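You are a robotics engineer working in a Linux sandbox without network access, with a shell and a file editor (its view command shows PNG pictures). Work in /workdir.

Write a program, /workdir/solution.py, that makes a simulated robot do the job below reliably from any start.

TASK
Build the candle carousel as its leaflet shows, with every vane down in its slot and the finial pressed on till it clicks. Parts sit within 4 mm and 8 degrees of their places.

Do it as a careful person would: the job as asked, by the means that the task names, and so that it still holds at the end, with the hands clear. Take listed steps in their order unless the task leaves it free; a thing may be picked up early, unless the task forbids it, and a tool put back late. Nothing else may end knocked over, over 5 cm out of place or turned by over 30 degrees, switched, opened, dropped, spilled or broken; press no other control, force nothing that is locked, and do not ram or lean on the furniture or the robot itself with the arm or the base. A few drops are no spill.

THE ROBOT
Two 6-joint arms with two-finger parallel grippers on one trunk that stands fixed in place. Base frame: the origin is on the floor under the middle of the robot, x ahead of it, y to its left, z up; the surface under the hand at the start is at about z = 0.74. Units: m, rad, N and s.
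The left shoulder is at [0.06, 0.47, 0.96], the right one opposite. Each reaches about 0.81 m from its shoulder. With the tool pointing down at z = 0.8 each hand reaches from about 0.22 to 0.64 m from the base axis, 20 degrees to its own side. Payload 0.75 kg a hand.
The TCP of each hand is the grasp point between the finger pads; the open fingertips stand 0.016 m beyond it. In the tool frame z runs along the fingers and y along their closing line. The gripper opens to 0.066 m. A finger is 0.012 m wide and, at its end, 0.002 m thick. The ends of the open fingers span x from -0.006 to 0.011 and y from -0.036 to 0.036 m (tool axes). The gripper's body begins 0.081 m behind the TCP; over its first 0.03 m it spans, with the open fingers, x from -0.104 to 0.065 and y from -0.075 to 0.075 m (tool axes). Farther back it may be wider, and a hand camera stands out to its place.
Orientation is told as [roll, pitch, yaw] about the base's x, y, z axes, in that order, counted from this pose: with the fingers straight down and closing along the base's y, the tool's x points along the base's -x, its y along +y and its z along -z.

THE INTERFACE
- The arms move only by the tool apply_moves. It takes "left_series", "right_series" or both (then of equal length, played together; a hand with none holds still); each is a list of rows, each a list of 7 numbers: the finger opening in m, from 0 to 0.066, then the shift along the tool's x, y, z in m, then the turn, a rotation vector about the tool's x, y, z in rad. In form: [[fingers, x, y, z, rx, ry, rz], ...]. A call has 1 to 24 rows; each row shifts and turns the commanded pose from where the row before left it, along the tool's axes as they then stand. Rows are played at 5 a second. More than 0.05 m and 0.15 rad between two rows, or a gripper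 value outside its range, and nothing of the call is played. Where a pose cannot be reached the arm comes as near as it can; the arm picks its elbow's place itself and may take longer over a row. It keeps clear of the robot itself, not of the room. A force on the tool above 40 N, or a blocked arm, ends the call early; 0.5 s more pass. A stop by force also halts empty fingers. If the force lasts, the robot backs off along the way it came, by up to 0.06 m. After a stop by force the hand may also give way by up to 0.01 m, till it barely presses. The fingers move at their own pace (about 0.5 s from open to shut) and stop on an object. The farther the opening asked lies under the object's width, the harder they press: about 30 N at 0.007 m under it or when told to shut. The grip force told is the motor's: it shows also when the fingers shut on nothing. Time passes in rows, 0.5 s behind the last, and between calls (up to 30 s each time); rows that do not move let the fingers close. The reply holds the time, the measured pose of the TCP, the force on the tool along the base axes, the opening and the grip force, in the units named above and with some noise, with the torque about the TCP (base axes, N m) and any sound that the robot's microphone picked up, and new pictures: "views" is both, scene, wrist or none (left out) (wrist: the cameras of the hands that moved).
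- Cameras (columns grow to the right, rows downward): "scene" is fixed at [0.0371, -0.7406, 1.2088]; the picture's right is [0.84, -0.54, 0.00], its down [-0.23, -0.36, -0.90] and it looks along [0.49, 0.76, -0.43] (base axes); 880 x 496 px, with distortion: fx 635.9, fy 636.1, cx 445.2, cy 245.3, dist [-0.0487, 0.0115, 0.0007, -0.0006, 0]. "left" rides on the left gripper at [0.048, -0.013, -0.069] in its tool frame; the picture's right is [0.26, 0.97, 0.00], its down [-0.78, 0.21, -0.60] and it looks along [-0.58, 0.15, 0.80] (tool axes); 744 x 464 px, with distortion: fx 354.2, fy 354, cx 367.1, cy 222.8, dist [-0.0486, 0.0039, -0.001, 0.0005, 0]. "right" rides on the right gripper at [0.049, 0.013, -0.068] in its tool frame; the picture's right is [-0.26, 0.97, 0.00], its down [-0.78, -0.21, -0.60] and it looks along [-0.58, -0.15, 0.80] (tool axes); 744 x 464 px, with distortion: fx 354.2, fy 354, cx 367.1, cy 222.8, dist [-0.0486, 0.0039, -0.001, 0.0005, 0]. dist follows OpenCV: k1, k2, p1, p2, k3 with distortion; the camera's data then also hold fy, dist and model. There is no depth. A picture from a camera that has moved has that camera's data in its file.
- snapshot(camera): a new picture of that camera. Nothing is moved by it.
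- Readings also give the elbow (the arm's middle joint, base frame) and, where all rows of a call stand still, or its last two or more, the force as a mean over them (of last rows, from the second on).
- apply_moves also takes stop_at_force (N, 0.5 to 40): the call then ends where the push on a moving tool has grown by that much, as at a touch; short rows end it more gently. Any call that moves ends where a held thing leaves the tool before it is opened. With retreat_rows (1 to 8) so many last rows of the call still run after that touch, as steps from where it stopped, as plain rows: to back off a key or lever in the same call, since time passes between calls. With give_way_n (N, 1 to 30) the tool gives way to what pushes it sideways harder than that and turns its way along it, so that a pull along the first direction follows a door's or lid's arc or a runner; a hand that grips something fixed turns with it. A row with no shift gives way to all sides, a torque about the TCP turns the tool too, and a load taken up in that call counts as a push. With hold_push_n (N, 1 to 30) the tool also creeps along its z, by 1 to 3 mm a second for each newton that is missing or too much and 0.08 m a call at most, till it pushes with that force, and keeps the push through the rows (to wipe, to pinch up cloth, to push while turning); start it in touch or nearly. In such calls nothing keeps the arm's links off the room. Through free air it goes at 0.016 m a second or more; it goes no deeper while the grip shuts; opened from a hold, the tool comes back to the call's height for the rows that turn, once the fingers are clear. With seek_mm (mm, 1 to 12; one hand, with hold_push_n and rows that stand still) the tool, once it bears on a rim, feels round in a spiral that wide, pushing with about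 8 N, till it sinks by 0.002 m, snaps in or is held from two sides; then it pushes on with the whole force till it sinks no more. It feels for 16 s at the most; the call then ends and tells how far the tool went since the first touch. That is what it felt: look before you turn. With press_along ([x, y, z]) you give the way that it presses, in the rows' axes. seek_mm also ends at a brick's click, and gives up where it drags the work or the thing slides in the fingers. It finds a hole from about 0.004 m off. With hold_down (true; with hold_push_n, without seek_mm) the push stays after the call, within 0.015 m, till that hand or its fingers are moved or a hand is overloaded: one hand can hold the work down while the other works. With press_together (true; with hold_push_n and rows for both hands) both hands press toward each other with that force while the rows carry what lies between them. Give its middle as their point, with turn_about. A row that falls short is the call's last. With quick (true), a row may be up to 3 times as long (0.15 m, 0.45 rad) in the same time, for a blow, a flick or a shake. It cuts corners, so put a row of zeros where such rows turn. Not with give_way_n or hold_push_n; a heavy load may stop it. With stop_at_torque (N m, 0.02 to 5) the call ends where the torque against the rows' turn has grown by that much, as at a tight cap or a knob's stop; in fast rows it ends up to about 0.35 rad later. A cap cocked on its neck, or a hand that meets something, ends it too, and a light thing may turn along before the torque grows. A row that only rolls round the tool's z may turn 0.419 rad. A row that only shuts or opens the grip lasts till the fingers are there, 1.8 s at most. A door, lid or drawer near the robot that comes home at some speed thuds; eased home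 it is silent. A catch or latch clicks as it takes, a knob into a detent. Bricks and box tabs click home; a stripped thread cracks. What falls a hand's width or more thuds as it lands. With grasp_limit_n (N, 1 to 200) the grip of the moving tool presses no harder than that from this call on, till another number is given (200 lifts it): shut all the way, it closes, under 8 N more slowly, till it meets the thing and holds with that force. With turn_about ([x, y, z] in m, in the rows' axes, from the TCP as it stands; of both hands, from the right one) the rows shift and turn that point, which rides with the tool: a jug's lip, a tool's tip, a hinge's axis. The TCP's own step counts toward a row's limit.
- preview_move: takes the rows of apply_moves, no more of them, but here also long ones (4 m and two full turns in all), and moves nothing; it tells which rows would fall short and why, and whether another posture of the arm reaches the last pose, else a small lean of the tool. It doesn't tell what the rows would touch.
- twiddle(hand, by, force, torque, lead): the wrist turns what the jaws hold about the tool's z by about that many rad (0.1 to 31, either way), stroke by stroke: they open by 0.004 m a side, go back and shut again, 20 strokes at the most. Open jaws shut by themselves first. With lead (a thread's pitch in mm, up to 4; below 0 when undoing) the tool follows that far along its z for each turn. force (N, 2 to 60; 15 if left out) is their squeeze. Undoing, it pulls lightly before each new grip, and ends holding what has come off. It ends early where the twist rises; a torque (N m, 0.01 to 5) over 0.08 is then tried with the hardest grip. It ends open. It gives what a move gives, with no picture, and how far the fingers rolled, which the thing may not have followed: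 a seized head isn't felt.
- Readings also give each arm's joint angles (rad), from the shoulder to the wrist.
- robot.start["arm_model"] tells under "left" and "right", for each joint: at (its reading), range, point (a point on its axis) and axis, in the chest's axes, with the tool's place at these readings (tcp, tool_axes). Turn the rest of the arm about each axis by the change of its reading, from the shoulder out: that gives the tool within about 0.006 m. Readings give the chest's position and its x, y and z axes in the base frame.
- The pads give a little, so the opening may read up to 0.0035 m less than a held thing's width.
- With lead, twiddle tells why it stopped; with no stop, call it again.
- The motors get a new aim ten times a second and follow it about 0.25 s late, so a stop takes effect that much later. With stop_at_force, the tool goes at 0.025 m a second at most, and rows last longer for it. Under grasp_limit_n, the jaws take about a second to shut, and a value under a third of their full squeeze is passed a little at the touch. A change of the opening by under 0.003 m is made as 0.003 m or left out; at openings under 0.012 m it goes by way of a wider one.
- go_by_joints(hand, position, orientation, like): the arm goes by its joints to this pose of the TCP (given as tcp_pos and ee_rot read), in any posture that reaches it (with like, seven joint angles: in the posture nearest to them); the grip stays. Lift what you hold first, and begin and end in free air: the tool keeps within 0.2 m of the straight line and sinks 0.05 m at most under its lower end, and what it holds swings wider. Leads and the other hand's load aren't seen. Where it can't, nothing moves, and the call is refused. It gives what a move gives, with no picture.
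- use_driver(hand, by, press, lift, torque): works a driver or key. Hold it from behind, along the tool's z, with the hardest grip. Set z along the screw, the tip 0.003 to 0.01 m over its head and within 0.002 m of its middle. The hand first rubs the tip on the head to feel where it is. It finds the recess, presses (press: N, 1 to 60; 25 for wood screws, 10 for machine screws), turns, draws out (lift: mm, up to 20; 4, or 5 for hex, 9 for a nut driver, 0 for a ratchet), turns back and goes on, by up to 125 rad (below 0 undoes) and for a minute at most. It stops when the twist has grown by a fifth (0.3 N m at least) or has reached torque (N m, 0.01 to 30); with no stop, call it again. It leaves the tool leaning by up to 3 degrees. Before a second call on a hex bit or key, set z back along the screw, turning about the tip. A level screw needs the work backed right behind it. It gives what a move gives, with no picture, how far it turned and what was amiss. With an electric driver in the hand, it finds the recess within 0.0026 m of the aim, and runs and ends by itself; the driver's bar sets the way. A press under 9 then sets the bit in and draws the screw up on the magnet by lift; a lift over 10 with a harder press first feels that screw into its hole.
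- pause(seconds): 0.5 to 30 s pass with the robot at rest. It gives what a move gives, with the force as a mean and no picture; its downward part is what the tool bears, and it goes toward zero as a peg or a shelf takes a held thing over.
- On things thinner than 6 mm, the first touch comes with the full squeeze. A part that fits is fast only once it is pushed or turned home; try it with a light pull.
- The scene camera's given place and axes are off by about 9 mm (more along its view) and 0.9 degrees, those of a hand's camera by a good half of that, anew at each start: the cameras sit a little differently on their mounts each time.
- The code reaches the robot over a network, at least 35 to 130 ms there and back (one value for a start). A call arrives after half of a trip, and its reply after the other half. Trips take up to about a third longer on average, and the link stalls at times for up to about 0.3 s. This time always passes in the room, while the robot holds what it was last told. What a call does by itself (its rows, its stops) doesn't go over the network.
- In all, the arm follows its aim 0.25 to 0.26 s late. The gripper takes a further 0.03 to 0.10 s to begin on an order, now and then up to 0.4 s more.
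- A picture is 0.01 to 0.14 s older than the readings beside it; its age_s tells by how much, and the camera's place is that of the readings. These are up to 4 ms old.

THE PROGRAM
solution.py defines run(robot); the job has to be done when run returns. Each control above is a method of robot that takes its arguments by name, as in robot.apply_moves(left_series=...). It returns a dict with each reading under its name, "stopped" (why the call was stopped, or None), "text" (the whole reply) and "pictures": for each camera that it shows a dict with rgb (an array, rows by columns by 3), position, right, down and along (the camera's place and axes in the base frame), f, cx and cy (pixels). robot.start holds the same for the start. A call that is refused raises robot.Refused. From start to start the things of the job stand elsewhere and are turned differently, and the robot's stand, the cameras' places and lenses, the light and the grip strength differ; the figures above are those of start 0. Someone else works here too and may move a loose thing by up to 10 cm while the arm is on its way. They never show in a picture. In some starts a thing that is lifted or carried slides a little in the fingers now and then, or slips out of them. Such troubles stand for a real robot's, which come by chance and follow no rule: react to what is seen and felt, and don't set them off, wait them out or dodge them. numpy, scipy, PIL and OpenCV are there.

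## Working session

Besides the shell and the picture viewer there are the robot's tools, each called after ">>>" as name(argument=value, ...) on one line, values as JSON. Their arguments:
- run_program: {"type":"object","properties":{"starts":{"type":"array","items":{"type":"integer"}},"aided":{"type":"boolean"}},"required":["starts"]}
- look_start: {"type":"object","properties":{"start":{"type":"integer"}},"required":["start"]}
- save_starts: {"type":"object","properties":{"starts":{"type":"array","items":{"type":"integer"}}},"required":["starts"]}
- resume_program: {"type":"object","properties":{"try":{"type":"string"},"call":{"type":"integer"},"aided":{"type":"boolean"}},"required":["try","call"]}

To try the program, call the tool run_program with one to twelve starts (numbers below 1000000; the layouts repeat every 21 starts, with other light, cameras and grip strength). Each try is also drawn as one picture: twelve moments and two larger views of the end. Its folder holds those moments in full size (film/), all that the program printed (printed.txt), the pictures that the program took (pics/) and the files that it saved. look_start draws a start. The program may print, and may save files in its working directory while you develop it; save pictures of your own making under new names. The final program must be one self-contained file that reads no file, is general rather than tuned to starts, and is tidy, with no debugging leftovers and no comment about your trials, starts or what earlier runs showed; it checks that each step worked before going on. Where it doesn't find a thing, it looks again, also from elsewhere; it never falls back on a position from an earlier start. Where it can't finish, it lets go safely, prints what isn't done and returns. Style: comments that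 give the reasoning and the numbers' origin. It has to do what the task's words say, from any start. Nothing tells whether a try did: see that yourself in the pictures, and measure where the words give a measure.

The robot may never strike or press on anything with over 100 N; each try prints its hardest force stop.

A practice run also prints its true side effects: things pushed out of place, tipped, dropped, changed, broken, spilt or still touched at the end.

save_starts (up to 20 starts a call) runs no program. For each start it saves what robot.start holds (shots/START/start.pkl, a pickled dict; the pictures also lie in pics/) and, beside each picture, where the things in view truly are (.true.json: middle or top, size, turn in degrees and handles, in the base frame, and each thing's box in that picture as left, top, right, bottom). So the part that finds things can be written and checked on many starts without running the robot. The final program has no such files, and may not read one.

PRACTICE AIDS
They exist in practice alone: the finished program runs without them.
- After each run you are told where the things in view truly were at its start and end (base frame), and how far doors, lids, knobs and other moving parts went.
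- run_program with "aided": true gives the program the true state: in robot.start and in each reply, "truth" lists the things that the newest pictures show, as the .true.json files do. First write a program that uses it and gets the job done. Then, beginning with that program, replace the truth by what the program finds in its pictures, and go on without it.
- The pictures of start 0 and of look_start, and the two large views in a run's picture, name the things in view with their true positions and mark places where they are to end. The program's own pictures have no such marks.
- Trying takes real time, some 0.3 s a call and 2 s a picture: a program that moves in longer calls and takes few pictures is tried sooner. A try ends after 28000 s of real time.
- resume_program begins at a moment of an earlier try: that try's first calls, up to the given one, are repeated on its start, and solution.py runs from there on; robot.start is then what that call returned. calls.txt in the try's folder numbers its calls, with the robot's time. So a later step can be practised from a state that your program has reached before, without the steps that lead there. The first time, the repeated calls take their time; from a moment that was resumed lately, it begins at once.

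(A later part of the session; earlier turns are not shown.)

```bash
cd /workdir; cat src/87_hands.py src/85_watch.py
```

```text
# ---------------------------------------------------------------------------------------------
# Taking, passing and putting down parts
# ---------------------------------------------------------------------------------------------

def in_hand(body, slide, swivel):
    """How far a held part may be off: the pads centre and align it, but it may slide and swivel."""
    return carried_over(np.array([slide, .6 * MM, slide, .06, swivel, .04]), inv(body.T) @ shift(PADS))


# Slides (m) and swivels (rad) between the pads that are too large for one fit to follow.
SLIDES = shift(PADS) @ twist([np.eye(6)[k] * size * sign for k, size in ((0, .005), (2, .005), (4, .16))
                              for sign in (1, -1, 2, -2)]) @ shift(-PADS)


class Hands(Watch):
    """What the hands do with a part, each time with a check that it worked."""

    def holds(self, hand):
        return self.arms[hand].stance.opening > .4 * MM

    def grip_of(self, part):
        # The pads give by about 1.2 mm.
        return Grips.of(inv(part.T), self.arms[part.hand].stance.opening + 1.2 * MM)

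    def grasp(self, hand, part, grip, goal):
        """Line the open fingers up before a part, slide them over it and shut them."""
        rig, arm, before = self.rig, self.arms[hand], goal @ shift(-BACK_OFF * EZ)
        if norm(between(rig.tool(hand), before)[:2]) > 2 * MM:
            rig.settle(hand, before, PADS, 1.5 * MM, 3)
        try:
            rig.straight(hand, goal, 4 * MM)
            # The table may stop the fingertips early; that does no harm.
            there = rig.settle(hand, goal, PADS, .8 * MM, 5) < (3 if part.hand else 5.5) * MM
            reached = rig.tool(hand)
            # The pads give by up to 3.5 mm; a wider reading means that they sit on something else.
            if not (there and -3.5 * MM < rig.fingers(hand, 0) - grip.width[0] < 1.7 * MM and self.holds(hand)):
                raise Trouble('the fingers did not get the %s' % part.kind.name)
        except Trouble:
            self.let_go(hand, max(grip.opening[0], arm.stance.opening + 6 * MM * (arm.grip == 0)))
            raise
        return reached

    def let_go(self, hand, opening):
        """Open the fingers and draw them back. A stop by force halts them, so they may need telling again."""
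        for _ in range(3):
            with suppress(Trouble):
                self.rig.fingers(hand, opening)
                return self.rig.straight(hand, self.rig.tool(hand) @ shift(-BACK_OFF * EZ), 5 * MM, learn=False)

    def track(self, views, part, slide, swivel, hand=None, others=None, wide=False):
        """Measure how a part lies in its hand, along with other bodies; gives the fitted poses."""
        hand, before, expected = hand or part.hand, part.match, Body(part.shape, part.T)

        def measured(reach=10):
            return self.measure(views, {part: in_hand(part, slide, swivel), **(others or {})}, hand, reach)

        if not self.holds(part.hand):
            raise Trouble('the %s has slipped out' % part.kind.name)
        poses = measured()
        for attempt in range(5 * (wide or part.match < .85 * before)):
            if attempt and part.match > .82:
                break
            # First come slides from the best pose so far, then random poses round the expected one.
            moves = DICE.multivariate_normal(np.zeros(6), in_hand(expected, 3 * MM, .1), 10)
            starts = [*(expected.T @ twist(moves) if attempt % 2 else SLIDES @ part.T)]
            # A vane's tab may only now have come into sight, on the other side than was thought.
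            starts += [part.T @ VANE_FLIP] * (part.shape is VANE and not attempt)
            trials = [Body(part.shape, T, part.hand) for T in starts]
            for trial in trials:
                fit(views, {trial: in_hand(trial, 2 * MM, .08)}, [body for body in self.things if body is not part],
                    16 if attempt else 6, *self.anchor(hand))
            best = max(trials, key=lambda trial: trial.evidence)
            # A few points more or less prove nothing; one camera alone often sees only a few.
            if best.evidence > part.evidence + 10:
                part.T = best.T
                poses = measured(16 if attempt else 10)
        if part.match < .45:
            raise Trouble('the %s does not lie in the hand as expected' % part.kind.name)
        return poses

    def lift(self, hand, part, grip):
        """Lift a part off its place. One that has jammed in its rack is let go, or the whole mat would come along."""
        rig, low = self.rig, self.rig.tool(hand)
        rig.straight(hand, shift(LIFT * EZ) @ low, 5 * MM, learn=False)
        # A free lift ends less than 4 mm short, or else with less than 10 N.
        if rig.tool(hand)[2, 3] < low[2, 3] + LIFT - 4 * MM and rig.reply[hand + '_ft_force'][2] < -10:
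            rig.straight(hand, low, 5 * MM, learn=False)
            self.release(part, grip.opening[0])
            raise Trouble('the %s is stuck' % part.kind.name)

    def release(self, part, opening):
        """Let go of a part that is not mounted; where it comes to rest has to be looked for."""
        hand = part.hand
        part.T, part.hand = self.rig.tool(hand) @ part.T, None
        self.forget(part)
        self.let_go(hand, opening)

    def crowded(self, part, T, grip, views):
        """Whether open fingers at T would meet another thing. A knock may have shifted the mat with its racks."""
        racks, = self.all_of('racks')
        known = racks.T
        if RACKS.distance(apply(inv(known), part.middle[None]))[0] < .07:
            self.measure(views, {racks: racks.kind.spread(2.5 * MM)}, views[0].hand, 16)
            racks.T = racks.T if racks.evidence > 10 else known
        others = Solids((body.shape, body.T) for body in self.things if body is not part and not body.hand)
        return others.least_gap(gripper_parts(T @ shift(-np.outer((0, .5), BACK_OFF * EZ)), grip.opening[0])).min() < -.7 * MM

    def pick(self, part, hand, grip, T):
        """Take a loose part in a grip, with the tool at about T; False if it lies too far from there."""
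        rig, arm, planned = self.rig, self.arms[hand], part.T
        self.go_home(OTHER[hand])
        # The fingers may still be round the last part, or close beside it.
        sweep = np.linspace(arm.stance.opening, grip.opening[0], 4)
        if np.ptp(sweep) > 2 * MM and self.solids().least_gap(gripper_parts(np.array([rig.tool(hand)] * 4), sweep)).min() < 8 * MM:
            self.go_home(hand)
        rig.fingers(hand, grip.opening[0])
        # It looks from some way off first, in case the part has been moved, and again from near.
        stops = inverse(hand, shift(np.outer((.05, .025, 0), EZ)) @ T @ shift(-np.outer((2, 1.6, 1), BACK_OFF * EZ)))
        fit_for_use = ((awkwardness(arm, stops) < NEVER) & (abs(stops - stops[2]).max(1) < 1)
                       & (self.solids().least_gap(arm_parts(hand, stops, grip.opening[0])) > 12 * MM))
        # What stands level stays so; and its height is known from what it rests on.
        views, spread, up = [], part.kind.spread(2.5 * MM), part.T[2, :3]
        spread[3:5] = np.minimum(spread[3:5], .02 if up[2] > .9999 else 1)
        spread = np.diag(spread ** 2 + 1e-12) - np.pad(np.outer(up, up), (0, 3)) * ((2.5 * MM) ** 2 - (1.1 * MM) ** 2)
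        for q in [*stops[:2][fit_for_use[:2]][:1], stops[2]]:
            self.go(hand, q)
            views += rig.look(hand)
            self.measure(views, {part: spread}, hand, 12)
            self.measure(views[-1:], {part: part.kind.spread(.3 * MM)}, hand, 4)
            if part.points > 30 and part.match < .48:
                self.forget(part)
                raise Trouble('the %s is not where it was' % part.kind.name)
        goal = part.T @ inv(planned) @ T
        if norm(between(T, goal) * (1, 1, 1, .03, .03, .03)) > 8 * MM or self.crowded(part, goal, grip, views):
            return False
        try:
            reached = self.grasp(hand, part, grip, goal)
        except Trouble:
            self.forget(part)
            raise
        part.T, part.hand, self.rest = inv(grip.G[0]) @ grip.open_at[0] @ inv(reached) @ part.T, hand, part.T
        self.lift(hand, part, grip)
        self.track(rig.look(hand), part, 2 * MM, .12, wide=True)
        return True

    def check_grips(self, part, taken):
        if pair_costs(self.grip_of(part), taken)[0] >= NEVER:
            raise Trouble('the %s has slid in the fingers' % part.kind.name)

    def hand_over(self, part, T, held, taken):
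        """Pass a part from the grip `held`, with that hand's tool at T, into the grip `taken`."""
        rig, giver, taker = self.rig, part.hand, OTHER[part.hand]
        self.go_home(taker)
        self.go(giver, inverse(giver, T))
        # The two cameras will see the part along the fingers; a look from the side tells its depth.
        there, wider, views = rig.tool(giver) @ part.T, taken.widened(6 * MM), []
        eyes = [(T @ rig.calibration.eyes[hand])[:3, 3] for hand, T in ((giver, rig.tool(giver)), (taker, there @ taken.G[0]))]
        rig.fingers(taker, OPEN)
        q = self.vantage(taker, apply(there, part.kind.marks), .15, eyes)
        if q is not None and self.go(taker, q, insist=False):
            views = rig.look(taker)
            self.track(views + rig.look(giver), part, 1.5 * MM, .06, taker, wide=True)
            self.check_grips(part, taken)
        taken = wider if pair_costs(held, wider)[0] < pair_costs(held, taken)[0] + .5 else taken
        rig.fingers(taker, taken.opening[0])
        self.go(taker, inverse(taker, rig.tool(giver) @ part.T @ taken.G[0] @ shift(-BACK_OFF * EZ)))
        for view in views:
            view.stances = view.stances | {giver: self.arms[giver].stance}
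        poses = self.track(views + rig.look(*HANDS), part, 1 * MM, .04, taker, wide=True)
        self.check_grips(part, taken)
        there = poses[self.arms[giver].stance] @ part.T
        part.T, part.hand = inv(self.grasp(taker, part, taken, there @ taken.G[0])) @ there, taker
        self.let_go(giver, held.opening[0])
        self.track(rig.look(*HANDS), part, 2 * MM, .12, wide=True)

    def put_down(self, part):
        """Set a held part down on a free and handy place of the mat: upright, as it lay, or else anyhow."""
        rig, hand, held, (mat, deep, wide), n = self.rig, part.hand, self.grip_of(part), self.mat, 1500
        self.go_home(OTHER[hand])
        others, solids = Solids((body.shape, body.T) for body in self.things if not body.hand), self.solids([part])
        pointing_down = tool_turn(0, DICE.uniform(.2, 1, n), DICE.uniform(-np.pi, np.pi, n)) @ part.T
        # A vane cannot stand on its tab.
        for drop, turned_so in itertools.product((0, 7 * MM), [np.eye(4), self.rest, pointing_down][part.shape is VANE:]):
            places = apply(mat, DICE.uniform(-1, 1, (n, 3)) * (deep - .05, wide - .05, 0))
            T = shift(places) @ pose(turn(2, DICE.uniform(-np.pi, np.pi, n)) @ turned_so, np.zeros(3)) @ shift(-part.shape.middle)
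            T[:, 2, 3] += mat[2, 3] - apply(T, part.shape.corners)[..., 2].min(1)
            # The arms work best 0.33 to 0.55 m from a shoulder, well away from the carousel and from other parts.
            reach = np.min([norm((places - shoulder)[:, :2]) for shoulder in SHOULDER.values()], 0)
            gaps = others.gap(part.shape, T, .04)
            costs = np.maximum(abs(reach - .44) - .11, 0) + np.maximum(.2 - norm(places - self.base.T[:3, 3]), 0) - 3 * gaps
            free = (gaps > .012) & (solids.gap(part.shape, shift(.012 * EZ) @ T) > 8 * MM)
            # Should the fingers stick out below it, the part has to drop the last few millimetres.
            T = shift(drop * EZ) @ T[free][np.argsort(costs[free])]
            for some in np.split(T, (25, 100))[:2]:
                if len(some):
                    grips, (tool,) = holding(solids, self.arms[hand], held, part.kind.alike(some), LIFT)
                    if grips.cost[0] < NEVER:
                        self.go(hand, inverse(hand, shift(LIFT * EZ) @ tool))
                        rig.straight(hand, shift(-2 * MM * EZ) @ tool, 3 * MM, learn=False)
                        return self.release(part, held.opening[0])
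        raise Trouble('there is no place to put the %s down' % part.kind.name)
# ---------------------------------------------------------------------------------------------
# Keeping track of the room
# ---------------------------------------------------------------------------------------------

# Postures of the left arm that show the table from many sides with every joint at varied angles,
# which the calibration needs; the hand stays 0.2 m above the table. The right arm mirrors them.
SURVEY = np.array([
    [-.92, -.09, 1.85, .46, 1.55, 1.01], [.3, .07, 1.84, -.74, 1.56, .5], [-.29, .08, 1.67, .13, 1.08, 2.19],
    [-.41, .46, 1.01, -.18, 1.57, 2.26], [-.8, .47, 1.21, .7, 1.21, 2.07], [-.78, .31, 1.3, -.08, 1.36, 2.62],
    [.09, .09, 1.82, -.76, 1.06, -1.62], [-.81, -.49, 2.4, .64, .59, -2.2], [-.9, .09, 1.66, .05, .87, -1.07]])
# In these orders the arms are never in each other's way.
SURVEYS = {'left': SURVEY, 'right': SURVEY[[0, 8, 4, 7, 6, 2, 5, 3, 1]] * (-1, 1, 1, -1, 1, -1)}
# The part of the table that the arms can work on, a little above its top.
GROUND = np.stack(grid(np.linspace(.2, .78, 20), np.linspace(-.52, .52, 35), [TABLE + .02]), -1)


def upright(T):
    return pose(swing(T[:3, 2], EZ) @ T[:3, :3], T[:3, 3])


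def lay_to_rest(body, mat):
    """Put right what pictures leave open: no part stands on its tip, and what nearly stands, stands."""
    name, up = body.kind.name, body.T[2, 2]
    if name == 'beam' and abs(body.T[2, 0]) > .8:
        return
    if name == 'beam':
        body.T = body.T @ turned(5, 1, 180 * (up < 0))[0]
    elif up < -.9 and not body.kind.fold:
        body.T = body.T @ body.kind.likes[1]
    elif up < -.9 and name == 'vane' and body.T[2, 3] > TABLE + .036:
        # It stands in a rack, which hides its tab; blade and block are much the same upside down.
        body.T = body.T @ VANE_FLIP
    if body.T[2, 2] > np.cos((54 if name == 'beam' and abs(body.T[2, 1]) < .03 else 9) * DEG) and name != 'vane':
        middle = shift(body.shape.middle)
        body.T = upright(body.T @ middle) @ inv(middle)
        # A taper's foot is hidden in its rack, where it stands on the mat.
        body.T[2, 3] = max(body.T[2, 3], mat[2, 3] - 1 * MM if name == 'taper' else 0)


def support_spread(support):
    """The base stays put; platter and hub spin freely and rock a little on their pins."""
    rock, spin = (.008, .01) if support.kind.fixed else (.015, .08)
    return np.array([1.5 * MM, 1.5 * MM, 1.5 * MM, rock, rock, spin])


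class Watch:
    """The rig, and what it knows of the things around it."""

    def __init__(self, robot):
        self.rig, self.things, self.around, self.zones = Rig(robot), [], [], []
        self.arms, self.mounted, self.lost, self.losses, self.base = self.rig.arms, {}, [], [], None
< truncated 66 characters >he calibration has found.
        self.apart = np.zeros(3)
        # Till the base is found, the mat may be anywhere within reach.
        self.mat = shift([.49, 0, TABLE + 8 * MM]), .29, .52

    def load(self, hand):
        return next((body for body in self.things if body.hand == hand), None)

    def all_of(self, name):
        return [body for body in self.things if body.kind.name == name]

    def loose(self, name):
        return [body for body in self.all_of(name) if body not in self.mounted]

    def solids(self, without=(), arms=(), zones=None):
        """Everything that stands in the room, the zones, and the given arms with what they hold."""
        placed = [(body.shape, body.pose(self.rig.stances))
                  for body in self.things + self.lost + self.around + (self.zones if zones is None else zones)
                  if body not in without and body.hand in (None, *arms)]
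        for hand in arms:
            placed += [part[:2] for part in arm_parts(hand, self.rig.joints(hand), self.arms[hand].stance.opening)]
        return Solids(placed)

    def go(self, hand, goal, insist=True, zones=()):
        """Take an arm to a posture, round whatever is in its way; tells whether there was a way."""
        start, arm = self.rig.joints(hand), self.arms[hand]
        if travel(start, goal) < 3 * MM:
            return True
        # It keeps out of all zones but those in which it begins or ends.
        ends = arm_parts(hand, np.array([start, goal]), arm.stance.opening, self.load(hand))
        zones = [zone for zone in [*self.zones, *zones] if Solids([(zone.shape, zone.T)]).least_gap(ends).min() > 0]
        for caution in (1, .6, .35, .15) if insist else (1,):
            way = find_way(arm, start, goal, self.solids((), [OTHER[hand]], zones), arm.stance.opening, self.load(hand), caution)
            if way:
                with suppress(*[Trouble] * (not insist)):
                    self.rig.follow({hand: paced(start, *way)})
                    return True
        if insist:
            raise Trouble('there is no clear way for the %s arm' % hand)
        return False

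    def rise_above(self, hand, zone):
        """Take an arm out of a zone upwards, with as little of a move to the side as may be."""
        arm, T, n = self.arms[hand], self.rig.tool(hand), 400
        back = DICE.random((n, 1)) ** 2 * unit(SHOULDER[hand] - T[:3, 3]) * (.15, .15, 0)
        ways = np.vstack([np.zeros(3), back + DICE.uniform(0, .25, (n, 1)) * EZ])
        q = inverse(hand, shift(ways) @ T)
        gaps = self.solids((), [OTHER[hand]], [zone]).least_gap(arm_parts(hand, q, arm.stance.opening, self.load(hand)))
        costs = awkwardness(arm, q) + 5 * travel(q, q[0]) + 20 * norm(ways[:, :2]) + NEVER * (gaps < ROOMY)
        if gaps[0] < ROOMY and costs.min() < NEVER:
            self.go(hand, q[costs.argmin()], insist=False)

    def go_home(self, hand):
        if travel(self.rig.joints(hand), HOME[hand]) > .03:
            self.go(hand, HOME[hand])

    def vantage(self, hand, P, distance, seen_from=(), coming=()):
        """A posture from which a hand's camera sees most of the points P, from a new side; it
        leaves room for the shapes that are `coming`. None if there is no such posture."""
        arm, n, point = self.arms[hand], 6000, P.mean(0)
        azimuth, rise = DICE.uniform(-np.pi, np.pi, n), DICE.uniform(15, 80, n) * DEG
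        far = distance * DICE.uniform(.9, 1.9, n)
        # The points are put a little above the picture's middle, clear of the camera's own fingers.
        eyes = (shift(point) @ turn(2, azimuth) @ turn(1, rise + np.pi / 2) @ shift(-np.outer(far, EZ))
                @ turn(2, DICE.uniform(-np.pi, np.pi, n)) @ turn(0, -.15))
        q = inverse(hand, eyes @ inv(self.rig.calibration.eyes[hand]))
        costs = awkwardness(arm, q) + 2 * far / distance + .7 * travel(q, self.rig.joints(hand))
        for eye in seen_from:
            apart = angle_between(eyes[:, :3, 3] - point, eye - point)
            costs += 4 * (1 - np.sin(apart)) ** 2 / len(seen_from) ** .5
        solids = Solids(self.solids(arms=[OTHER[hand]]).placed + list(coming))
        order = np.argsort(costs)[:min(250, (costs < NEVER).sum())]
        order = order[solids.least_gap(arm_parts(hand, q[order], arm.stance.opening, self.load(hand))) >= ROOMY][:30]
        screens = [(shape, T, 0.) for shape, T in solids.placed[:len(solids.placed) - len(coming)]]
        for k in order:
            costs[k] += 6 * (1 - unhidden(P, eyes[k, :3, 3], screens).mean())
        return q[order[costs[order].argmin()]] if len(order) else None

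    def survey(self):
        """Look round with both arms, calibrate them and find the kit."""
        rig = self.rig
        views = [rig.view(hand, rig.robot.start['pictures'][hand]) for hand in HANDS]
        for k in range(len(SURVEY) + 1):
            ends = {hand: (rig.joints(hand), np.vstack([SURVEYS[hand], HOME[hand]])[k]) for hand in HANDS}
            count = int(max(max(travel(a, b) / .033, abs(b - a).sum() / .12) for a, b in ends.values())) + 4
            along = .5 - .5 * np.cos(np.linspace(0, np.pi, count + 1)[1:, None])
            rig.follow({hand: a + (b - a) * along for hand, (a, b) in ends.items()})
            views += rig.look(*HANDS * (k < len(SURVEY)))
        rig.calibration.adjust(views, feature_tracks(views))
        rig.note(rig.reply)
        self.find_kit(views)

    def find_kit(self, views):
        self.around, self.zones = surroundings(*self.mat, self.rig.calibration.cloud)
        self.search(views, 1)
        if not self.things:
            raise Trouble('the base is not to be seen')
        self.base = base = self.things[0]
        # The base is the same after half a turn; the racks tell which way round the mat lies.
        base.T = pose(turn(2, wrap(heading(base.T[:3, 0]), np.pi)), base.T[:3, 3])
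        options = [Body(RACKS, T, kind=KINDS['racks']) for T in base.kind.alike(base.T)]
        for racks in options:
            fit(views, {racks: racks.kind.spread(2 * MM) * (1, 1, .3, 1, 1, 1)}, [base], 8)
        self.things.append(racks := max(options, key=lambda racks: racks.match))
        self.mounted[base] = None
        self.mat = pose(upright(racks.T), base.T[:3, 3]) @ shift(MAT_MIDDLE), *MAT_HALVES
        self.around, self.zones = surroundings(*self.mat, self.rig.calibration.cloud)
        self.detect(views, GROUND, .62)
        self.search(views, sum(kind.count for kind in KINDS.values()))

    def missing(self):
        return [name for name, kind in KINDS.items() if len(self.all_of(name)) < kind.count]

    def detect(self, views, P, least):
        """Add what is missing of the kit, as far as the views show it over the points P."""
        volume = Volume(views, (*P.min(0)[:2] - .03, TABLE - .009), (*P.max(0)[:2] + .03, .9),
                        [body for body in self.things if body.hand is None], self.mat)
        for name in self.missing() if self.base else ['base']:
            kind, standing = KINDS[name], [body for body in self.things if body.hand is None]
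            hints = [body.T for body in self.lost if body.shape is kind.shape]
            for body in find(volume, views, kind, kind.count - len(self.all_of(name)), standing, least, hints):
                lay_to_rest(body, self.mat[0])
                self.things.append(body)

    def forget(self, body):
        """A part is not where it was thought to be. Till it is found, the arms keep clear of that place."""
        self.lost.append(Body(body.shape, body.pose(self.rig.stances)))
        self.losses.append((body.kind, self.lost[-1].middle))
        self.things.remove(body)
        self.mounted.pop(body, None)
        for rider in [rider for rider, support in self.mounted.items() if support is body]:
            self.forget(rider)

    def look_round(self, P, views, times=3):
        """Add to the views till they show nearly all of the points P so many times, from near."""
        def shown(view):
            eye = view.T[:3, 3]
            screens = view.grippers() + [(body.shape, body.pose(view.stances), 0.) for body in self.things if not body.hand]
            return view.contains(view.project(P), 20) & (norm(P - eye) < .38) & unhidden(P, eye, screens)

        # What is missing may stand anywhere; the arms keep above it.
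        tops = [max(KINDS[name].shape.corners[:, 2].max(), .07) for name in self.missing() if not KINDS[name].fixed]
        unseen = [block((-1, 1), (-1, 1), (-.02, max(tops) + 5 * MM), self.mat[0])] if tops else []
        for hand, zone in itertools.product(HANDS, unseen):
            self.rise_above(hand, zone)
        near, lack = norm(P[:, None] - P) < .1, np.full(len(P), float(times)) - sum(map(shown, views))
        while (need := near @ np.maximum(lack, 0)).max() > .3 * near.sum(1).max():
            patch = near[need.argmax()]
            middle = P[patch].mean(0)
            eyes = [view.T[:3, 3] for view in best_views(views, P[patch], times)]
            # What no camera gets to see is given up after a few tries.
            lack[patch] -= .5
            for hand in sorted(HANDS, key=lambda hand: norm(SHOULDER[hand] - middle) + .3 * bool(self.load(hand))):
                q = self.vantage(hand, P[patch], .19, eyes, [(zone.shape, zone.T) for zone in unseen])
                if q is not None and self.go(hand, q, False, unseen):
                    views += self.rig.look(hand)
                    lack -= shown(views[-1]) * np.where(patch, .5, 1)
                    break

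    def search(self, views, count):
        """Look till so many things are known: where some were lost, then farther and farther round."""
        for radius, times, least in ((.13, 4, .7), (.26, 3, .68), (99, 0, .7), (99, 4, .58)):
            away = norm(GROUND[:, None, :2] - np.reshape([body.middle[:2] for body in self.lost], (-1, 2))).min(1, initial=9)
            P = GROUND[away < radius]
            if len(P) and len(self.things) < count and self.missing():
                self.look_round(P, views, times)
                self.recheck(views)
                self.detect(views, GROUND[away < radius + .06], least)
        self.lost = []

    def look_closer(self, parts):
        views = []
        for part in parts:
            self.look_round(apply(part.T, part.kind.marks), views)
        self.recheck(views)

    def recheck(self, views):
        """Put right the loose parts that the views show, and forget those that are not there."""
        for body in [body for body in self.things if not (body in self.mounted or body.hand or body.kind.fixed)]:
            seen = refine(views, body.kind, [body.T], [other for other in self.things if other is not body], 2.5 * MM)
            if seen.points > 80 and seen.match > .62:
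                body.T = seen.T
                lay_to_rest(body, self.mat[0])
            elif seen.points > 120 and seen.match < .45:
                self.forget(body)

    def riders(self, support):
        """The trees on the platter and the vanes in the hub hide much of it, but show how it has spun."""
        return [body for body, below in self.mounted.items() if below is support and body.shape in (TREE, VANE)]

    def anchor(self, hand):
        return self.arms[hand].stance, self.apart * (1 if hand == 'left' else -1)

    def measure(self, views, spreads, hand, reach=8):
        """Fit bodies for the use of one arm as it stands; what is mounted on them moves along."""
        before = {body: body.T for body in spreads}
        poses = fit(views, spreads, self.things, reach, *self.anchor(hand),
                    [(rider, body) for body in spreads for rider in self.riders(body)])
        other, body = self.arms[OTHER[hand]].stance, next(iter(spreads))
        if other in poses and body.hand and body.match > .7:
            point = body.pose(self.rig.stances)[:3, 3]
            self.apart = (self.apart + (apply(poses[other] @ inv(other.T), point) - point) * (1 if hand == 'left' else -1)) / 2
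        for body, T in before.items():
            if not body.kind.fold:
                # A round part's turn about its axis means nothing, and must not make a hand turn.
                body.T = pose(swing(T[:3, 2], body.T[:3, 2]) @ T[:3, :3], body.T[:3, 3])
            self.move_riders(body, body.T @ inv(T))
        return poses

    def sighted(self, part, views, hand):
        """A copy of a part that is fitted anew, all by itself."""
        seen = Body(part.shape, part.T)
        fit(views, {seen: part.kind.spread(2 * MM)}, [body for body in self.things if body is not part], 8, *self.anchor(hand))
        return seen

    def relocate(self, support, views, hand):
        """Find the platter or the hub again when it may have spun farther than one fit follows."""
        def fitted(angle):
            self.place(support, start @ turn(2, angle))
            self.measure(views, {support: 2 * support_spread(support)}, hand, 12)
            # Unless the pictures clearly say otherwise, it has hardly spun.
            found = support.points * (support.match - .35) * (.8 - .1 * abs(angle) if abs(angle) > .1 else 1)
            return found if support.match > .55 else -abs(angle), angle, support.T, support.match, support.points

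        start, side, riders = support.T, 360 // support.kind.fold, self.riders(support)
        spots = apply(inv(start), np.reshape([rider.T[:3, 3] for rider in riders], (-1, 3)))
        period = next(angle for angle in range(side, 361, side)
                      if all(norm(spots - spot).min() < 8 * MM for spot in apply(turn(2, angle * DEG), spots)))
        results = [fitted(0)]
        results += map(fitted, wrap(np.arange(15, period * (support.match < .62), 15) * DEG, period * DEG))
        _, angle, T, support.match, support.points = max(results, key=lambda result: result[0])
        # Its sides look alike; only riders that are clearly missed tell that it has spun by whole sides.
        best = -np.inf, T, riders
        for spin in sorted(wrap(angle + np.arange(0, period, side) * DEG, period * DEG), key=abs):
            if best[0] < -20 * abs(spin):
                self.place(support, T @ turn(2, spin - angle))
                seen = [self.sighted(rider, views, hand) for rider in riders]
                best = max(best, (sum(min(body.evidence, 0) for body in seen) - 20 * abs(spin), support.T, seen),
                           key=lambda option: option[0])
        self.place(support, best[1])
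        # Riders settle in their play as others are added.
        for rider, seen in zip(riders, best[2]):
            rider.T = seen.T if seen.match > .75 and seen.points > 60 else rider.T

    def place(self, body, T):
        self.move_riders(body, T @ inv(body.T))
        body.T = T

    def move_riders(self, body, move):
        for rider, support in self.mounted.items():
            if support is body:
                rider.T = move @ rider.T
                self.move_riders(rider, move)
```

```bash
cd /workdir; cat src/90_job.py
```

```text
# ---------------------------------------------------------------------------------------------
# The job
# ---------------------------------------------------------------------------------------------

class Step:
    """A step of the leaflet: parts of one kind go onto seats (poses in their support's frame).
    On their way down they meet the support at the heights `entries` above the seat; a turn
    puts them off there as much as a shift of `lever` times its angle."""

    def __init__(self, name, support, seats, entries, lever=.01):
        self.kind, self.support, self.lever = KINDS[name], support, lever
        self.seats, self.entries = np.array(seats, float).reshape(-1, 4, 4), np.array(entries) * MM
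        self.seats[:, :3, 3] *= MM
        # Before it clicks, the finial stands 2 mm above its seat.
        self.clicks, self.within = name == 'finial', (1 if name == 'finial' else 2.2) * MM
        # Once it is let go, a vane droops by 3 degrees in its slot.
        self.sag = shift([.4 * MM, 0, .6 * MM]) @ turn(1, 3 * DEG) if name == 'vane' else np.eye(4)

    def nearest(self, seats, T):
        """The seat, turned as the part's symmetry allows, that is nearest to a pose in the support's frame."""
        options = self.kind.alike(seats)
        return options[norm(between(options, T) * (30, 30, 30, 1, 1, 1)).argmin()]


STEPS = [Step('platter', 'base', shift([0, 0, 19]), [23]),
         Step('tree', 'platter', shift(TREE_PLACES), [10.2]),
         Step('post', 'base', shift(POST_PLACES), [16]),
         Step('beam', 'base', shift([0, 0, 141]), [43, 15], .06),
         Step('taper', 'base', shift(CUP_PLACES), [12]),
         Step('hub', 'platter', shift([0, 0, 146.3]) @ turn(2, 30 * DEG), [18.7]),
         Step('vane', 'hub', SLOT_PLACES[0::2], [13.1], .015),
         Step('vane', 'hub', SLOT_PLACES[1::2], [13.1], .015),
         Step('finial', 'hub', shift([0, 0, 22]), [8])]


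class Mounting:
    """Puts a held part onto a seat, by what both hand cameras show of it and of its support."""

    def __init__(self, job, step, seat, part):
        self.job, self.rig, self.step, self.seat, self.part, self.hand = job, job.rig, step, seat, part, part.hand
        self.support, self.cameras = job.support(step), [part.hand]

    @property
    def point(self):
        return self.part.T[:3, 3]

    def tool_at(self, height):
        return shift(height * EZ) @ upright(self.support.T @ self.seat) @ inv(self.part.T)

    def off(self):
        return between(self.support.T @ self.seat, self.rig.tool(self.hand) @ self.part.T)

    def look(self, slide=1.5 * MM, swivel=.05, wide=False):
        job, support, views, known = self.job, self.support, self.rig.look(*self.cameras), self.support.T
        others = {support: support_spread(support)}
        job.track(views, self.part, slide, swivel, others=others, wide=wide)
        if not support.kind.fixed and (wide or support.points > 25 and support.match < .55):
            job.relocate(support, views, self.hand)
            job.track(views, self.part, slide, swivel, others=others)
        # Once it has been seen, it may well be hidden by the part that goes onto it.
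        if support.match < .42 and (wide or support.points > 25):
            job.place(support, known)
            if job.setbacks and support.points > 100 and support.match < .25 and not support.kind.fixed:
                job.forget(support)
            raise Trouble('the %s is not to be seen clearly' % support.kind.name)
        return self.off()

    def approach(self):
        """Hold the part over its seat, and bring the other hand's camera to look from the side."""
        job, hand, other, T = self.job, self.hand, OTHER[self.hand], self.tool_at(0)
        job.go_home(other)
        job.go(hand, inverse(hand, self.tool_at(self.step.entries[0] + HOVER)))
        coming = [part[:2] for back in (0, BACK_OFF)
                  for part in arm_parts(hand, inverse(hand, T @ shift(-back * EZ)), job.grip_of(self.part).opening[0])]
        mouth = np.vstack([circle(12, self.step.entries[0] / MM + h, n=8) for h in (0, 10)]) * MM
        eye = (self.rig.tool(hand) @ self.rig.calibration.eyes[hand])[:3, 3]
        for distance in (.15, .15, .2, .26):
            q = job.vantage(other, apply(self.support.T @ self.seat, mouth), distance, [eye], coming)
            if q is not None and job.go(other, q, insist=False):
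                self.cameras.append(other)
                break
        self.look(2 * MM, .1, wide=True)
        if norm(between(T, self.tool_at(0)) * (1, 1, 1, .04, .04, .01)) > 6 * MM:
            # It has slid on the way; the hand may have to stand quite otherwise now.
            route = job.route(self.step, self.support.T @ self.seat, job.solids([self.part]))
            grips, (T,) = route.mounting(hand, job.grip_of(self.part))
            if grips.cost[0] >= NEVER or norm(between(T, self.tool_at(0))[3:]) > .05:
                raise Trouble('the %s has slid in the fingers' % self.part.kind.name)

    def line_up(self, entry):
        """Hold the part 5 mm above an entry, on the shoulder's arc through it; False if it stays off."""
        rig, hand = self.rig, self.hand
        for _ in range(3):
            arc = rig.arc(hand, self.point)
            goal = shift(5 * MM * arc / arc[2]) @ self.tool_at(entry - .5 * MM)
            if norm(between(rig.tool(hand), goal)[:3]) > 7 * MM:
                rig.straight(hand, shift(2 * MM * EZ) @ goal, 4 * MM)
            if rig.settle(hand, goal, self.point, .5 * MM, 8, .25, self.step.lever) > 2 * MM:
                return False
            before = self.off()
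            if norm((self.look(.7 * MM, .02) - before)[:2]) < .4 * MM:
                break
        return True

    def enter(self, entry):
        """Line the part up and let it down into an entry, till that works."""
        rig, hand = self.rig, self.hand
        for _ in range(3 * len(self.cameras)):
            if self.line_up(entry):
                rig.sink(hand, self.point, self.off()[2] - entry + 6 * MM, learn=False)
            off = self.look()
            if off[2] < entry - 2.5 * MM and norm(off[:2]) < 3 * MM:
                return
            rig.sink(hand, self.point, min(off[2] - entry - 5 * MM, -3 * MM), learn=False)
        raise Trouble('the %s does not go on' % self.part.kind.name)

    def lower(self):
        """Take the part down to its seat. While it stays above it, it is set straight and pressed a little
        harder; but not if it has caught at the mouth, or if pressing only makes it swivel."""
        gap = self.step.entries[-1] - 4 * MM
        for extra in (1.5, 5, 10, 16):
            self.rig.straight(self.hand, self.tool_at(-extra * MM), 2.5 * MM, learn=False)
            before, gap = gap, self.look()[2]
            if not 1.5 * MM < gap < before + .5 * MM:
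                break
        # A taper that is well in its cup slides down the rest by itself.
        if gap > (7 if self.part.shape is TAPER else 3) * MM:
            # A part that is left jammed askew would lift its support on the way out.
            if norm(self.off()[3:]) < .3:
                self.rig.straight(self.hand, self.tool_at(gap), 2.5 * MM, learn=False)
            raise Trouble('the %s does not go down' % self.part.kind.name)

    def press_home(self, snaps):
        """Press the part on, a little harder each time, till it is heard to snap. The shaft would give
        way to any side, so the hand keeps over the place where it stood before."""
        rig, hand, seat = self.rig, self.hand, upright(self.support.T @ self.seat)
        for force in (2, 5, 8, 12, 16, 21, 26, 31):
            off = self.off()
            if rig.snaps > snaps or norm(off[:2]) > 2.5 * MM or off[2] > self.step.entries[0] or norm(off[3:5]) > .2:
                break
            rig.press(hand, shift(off[2] * EZ) @ seat @ inv(self.part.T), self.point, force)
            self.look()
        rig.press(hand, rig.tool(hand), self.point, 0)
        if rig.snaps == snaps and self.off()[2] > self.step.within:
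            raise Trouble('the %s does not click' % self.part.kind.name)

    def run(self):
        job, rig, hand, part, support = self.job, self.rig, self.hand, self.part, self.support
        self.approach()
        untouched, snaps = support.T, rig.snaps
        try:
            for entry in self.step.entries:
                self.enter(entry)
            self.press_home(snaps) if self.step.clicks else self.lower()
        except Trouble:
            # What has snapped on is let go where it is; a pull would lift the hub with it.
            if rig.snaps == snaps:
                if job.holds(hand):
                    rise = self.step.entries[0] + HOVER - self.off()[2]
                    rig.straight(hand, shift(rise * EZ) @ rig.tool(hand), 3 * MM, learn=False)
                raise
        finally:
            # The tower rights itself once nothing pushes it; only its spin stays.
            job.place(support, pose(swing(support.T[:3, 2], untouched[:3, 2]) @ support.T[:3, :3], untouched[:3, 3]))
        opening = job.grip_of(part).opening[0]
        part.T, part.hand = support.T @ self.seat @ self.step.sag, None
        job.let_go(hand, opening)
        if not job.confirm(self.step, part, rig.look(*self.cameras), hand):
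            job.forget(part)
            raise Trouble('the %s does not sit in its place' % part.kind.name)


class Job(Hands):
    """Works through the leaflet."""

    MOST_TROUBLES = 32

    def __init__(self, robot):
        super().__init__(robot)
        self.shunned, self.trying, self.rest, self.setbacks = [], None, np.eye(4), 0
        self.fetches, self.all_handy = 8, False

    def support(self, step):
        return self.all_of(step.support)[0]

    def route(self, step, seats, solids):
        return Route(self.arms, step.kind, solids, seats, step.entries[0], self.shunned, self.mat[0][0, 3] - self.mat[1] - .02)

    def free_seats(self, step):
        taken = [body.T[:3, 3] for body in self.all_of(step.kind.name) if body in self.mounted]
        near = 8 * MM if step.kind.count > 1 else np.inf
        return step.seats[[all(norm(T[:3, 3] - p) > near for p in taken) for T in self.support(step).T @ step.seats]]

    def due(self):
        return next((step for step in STEPS if len(self.free_seats(step))), None)

    def seat_order(self, step):
        """The free seats; first those that would lose most by waiting until the others are taken."""
        seats, support, now, losses = self.free_seats(step), self.support(step), self.solids(), []
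        for k, seat in enumerate(support.T @ seats if len(seats) > 1 else ()):
            later = Solids(now.placed + [(step.kind.shape, T) for T in support.T @ np.delete(seats, k, 0)])
            a, b = (sum(min(holding(solids, arm, GRIPS[step.kind.name], step.kind.alike(seat), step.entries[0] + HOVER)[0].cost.min(), 5)
                        for arm in self.arms.values()) for solids in (now, later))
            losses.append(b - a + seat[0, 3])
        return seats[np.argsort(losses or [0])[::-1], None]

    def choose(self, step, seats, zones):
        """The loose part that is easiest to take to a seat, with its hand, grip and tool pose; or None."""
        plans = []
        for skew, enough in ((0, 7), (35, NEVER), (75, NEVER)):
            for part in self.loose(step.kind.name):
                route = self.route(step, self.support(step).T @ seats, self.solids([part], zones=zones))
                cost, hand, chain, _ = route.plan({hand: route.picks(hand, part, skew) for hand in HANDS})
                plans.append((cost, part, hand, chain, route))
                if cost < 1.5:
                    break
            if min(plan[0] for plan in plans) < enough:
                break
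        cost, part, hand, chain, route = min(plans, key=lambda plan: plan[0])
        if cost < NEVER:
            return part, hand, chain[0], route.tool_for(hand, chain[0], part)

    def in_danger(self):
        """A loose part that the growing carousel would make hard to get at, and how to take it now; or None."""
        def best_pick(solids):
            route = self.route(step, seats, solids)
            for skew in (0, 35):
                hand, grip = min(((hand, route.picks(hand, part, skew).best(1)) for hand in HANDS),
                                 key=lambda option: option[1].cost.min(initial=NEVER))
                if (cost := grip.cost.min(initial=NEVER)) < 4:
                    break
            return cost, cost < NEVER and (part, hand, grip, route.tool_for(hand, grip, part))

        built, gone, poses = [], [], {'base': self.base.T}
        for step in STEPS:
            seats = poses[step.support] @ step.seats
            built, poses[step.kind.name] = built + [(step.kind.shape, T) for T in seats], seats[0]
            for part in self.loose(step.kind.name):
                later = best_pick(Solids(self.solids(gone + [part]).placed + built[:-1]))[0]
                if later >= 4 and (now := best_pick(self.solids([part])))[0] < later - 1.5:
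                    return now[1]
            gone += self.loose(step.kind.name) * (step.kind.name != 'vane')

    def fetch_early(self):
        """Move such a part to a handier place."""
        choice = self.in_danger()
        self.all_handy = not choice
        if choice:
            self.fetches -= 1
            self.take(choice)
            self.put_down(choice[0])

    def take(self, choice):
        self.trying = choice[3]
        if not self.pick(*choice):
            self.trying = None
            raise Trouble('the %s has shifted' % choice[0].kind.name)

    def confirm(self, step, part, views, hand):
        """Count a part as mounted if the views show it on a free seat, well within the task's limits."""
        support, seats = self.support(step), self.free_seats(step)
        expected, known = inv(support.T) @ part.T, support.T
        self.measure(views, {support: support_spread(support)}, hand, 10)
        if not support.kind.fixed and support.points > 25 and support.match < .62:
            self.relocate(support, views, hand)
        # A fit that reaches far may take one edge of a thin part for the other; so a short one comes first.
        seen = support.T
        for start, reach, least in ((seen, 4, .7), (known, 4, .7), (seen, 10, .55), (known, 20, .6)):
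            self.place(support, start)
            part.T = start @ expected
            for spread in (2.5 * MM, 1.5 * MM):
                self.measure(views, {part: part.kind.spread(spread), support: support_spread(support)}, hand, reach)
            T = inv(support.T) @ part.T
            off = between(step.nearest(seats, T), T)
            if part.match > least and norm(off[:2]) < 3 * MM and off[2] < step.within and norm(off[3:5]) < 6 * DEG:
                self.mounted[part] = support
                break
        else:
            # Fits that have gone astray must not leave the support out of its place.
            self.place(support, seen)
            part.T = seen @ expected
        if part.shape is HUB:
            # Any slot may count as the first. The one that faces away from the robot is hard to get
            # at between two vanes, so it is made one of the first three.
            part.T = max(part.kind.alike(part.T), key=lambda T: T[:3, 0] @ (1, -.18, 0))
        return part in self.mounted

    def find_on_seats(self, step, views):
        """What was lost near the carousel may well sit in its place."""
        kind, support = step.kind, self.support(step)
        for seat in self.free_seats(step):
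            P = apply(support.T @ seat, kind.marks)
            if kind.name in self.missing() and any(lost is kind and norm(at - P.mean(0)) < .12 for lost, at in self.losses):
                self.lost.append(Body(kind.shape, support.T @ seat))
                self.look_round(P, views)
                near = best_views(views, P, 4)
                if near and not support.kind.fixed:
                    self.relocate(support, near, near[0].hand)
                part = refine(near, kind, [support.T @ seat @ step.sag], self.things)
                if part.match > .66:
                    self.things.append(part)
                    self.confirm(step, part, near, near[0].hand)

    def find_again(self, step):
        """Look for what was lost or never found."""
        views, count, self.all_handy = [], len(self.things) + max(len(self.lost), 1), False
        for each in STEPS:
            if any(body in self.mounted for body in self.all_of(each.support)):
                self.find_on_seats(each, views)
        self.search(views, count)
        if len(self.free_seats(step)) and not self.loose(step.kind.name):
            raise Trouble('no %s is to be found' % step.kind.name, 12)

    def bring(self, step):
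        """Take one part to one of the step's free seats, or as far as it can be taken for now."""
        part, order = self.load('left') or self.load('right'), self.seat_order(step)
        if part and (part.kind is not step.kind or self.setbacks > 3):
            # A part that keeps giving trouble in the hand gets a fresh start from the mat.
            self.setbacks = 0
            return self.put_down(part)
        if not part:
            self.setbacks = 0
            if self.lost or not self.loose(step.kind.name):
                return self.find_again(step)
            if self.fetches and not self.all_handy:
                return self.fetch_early()
            # Only a part that cannot be had otherwise is fetched through the zones.
            k, choice = next(((k, choice) for count in (None, 4, 0) for k, seats in enumerate(order)
                              if (choice := self.choose(step, seats, self.zones[:count]))), (0, None))
            if not choice:
                self.look_closer(self.loose(step.kind.name))
                raise Trouble('no %s can be taken to its place' % step.kind.name, 6)
            part, order = choice[0], order[k:]
            self.take(choice)
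        for seats in order:
            for _ in range(4):
                route, held = self.route(step, self.support(step).T @ seats, self.solids([part])), self.grip_of(part)
                cost, hand, chain, T = route.plan({part.hand: held})
                if cost >= NEVER:
                    break
                if len(chain) == 1:
                    self.trying = route.mounting(hand, held)[1][0]
                    seat = step.nearest(seats, inv(self.support(step).T) @ self.trying @ part.T)
                    return Mounting(self, step, seat, part).run()
                self.hand_over(part, T, *chain[:2])
        self.put_down(part)
        raise Trouble('the %s could not be taken to its place in that grip' % step.kind.name)

    def recover(self, trouble):
        """Take note of what went wrong, so that the next try is another one."""
        print('Trying again, since %s.' % trouble)
        if self.trying is not None:
            self.shunned.append(self.trying)
        for hand in HANDS:
            if self.load(hand) and not self.holds(hand):
                self.forget(self.load(hand))
        part = self.load('left') or self.load('right')
        self.setbacks = self.setbacks + 1 + (part.match < .45) if part else 0

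    def inspect(self):
        """Look at the finished carousel from several sides; what isn't seen in its place is looked for anew."""
        parts, views = [body for body in self.mounted if body.kind.name in ('tree', 'taper', 'vane', 'finial')], []
        self.look_round(np.array([body.middle for body in parts]), views, 3)
        for support in self.all_of('base') + self.all_of('platter') + self.all_of('hub'):
            near = best_views(views, apply(support.T, support.kind.marks), 4)
            if near and support.kind.fixed:
                self.measure(near, {support: 3 * support_spread(support)}, near[0].hand, 16)
            elif near:
                self.relocate(support, near, near[0].hand)
        for part in parts:
            near = best_views(views, apply(part.T, part.kind.marks), 4, [body for body in self.things if body is not part])
            if near and (seen := self.sighted(part, near, near[0].hand)).points > 100 and seen.match < .4:
                self.forget(part)

    def build(self):
        """Do what is due till all is done and has been inspected."""
        troubles, inspected = 0, False
        while (step := self.due()) or not inspected:
            self.trying = None
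            try:
                if step:
                    self.bring(step)
                else:
                    inspected = True
                    self.inspect()
            except Trouble as trouble:
                troubles += trouble.weight
                if troubles > self.MOST_TROUBLES:
                    raise
                self.recover(trouble)

    def finish(self):
        """Put down what is still held, take the hands away and tell what is left to do."""
        for hand in HANDS:
            with suppress(Trouble):
                if self.load(hand) and self.holds(hand):
                    self.put_down(self.load(hand))
            with suppress(Trouble):
                self.go_home(hand)
        done = [body.kind.name for body in self.mounted]
        left = [name for name in dict.fromkeys(step.kind.name for step in STEPS) if done.count(name) < KINDS[name].count]
        print('Not done: %s.' % ', '.join(left) if left else 'The carousel is built.')


def run(robot):
    job = Job(robot)
    try:
        job.survey()
        job.build()
    except Trouble as trouble:
        print('Giving up, since %s.' % trouble)
    job.finish()
```

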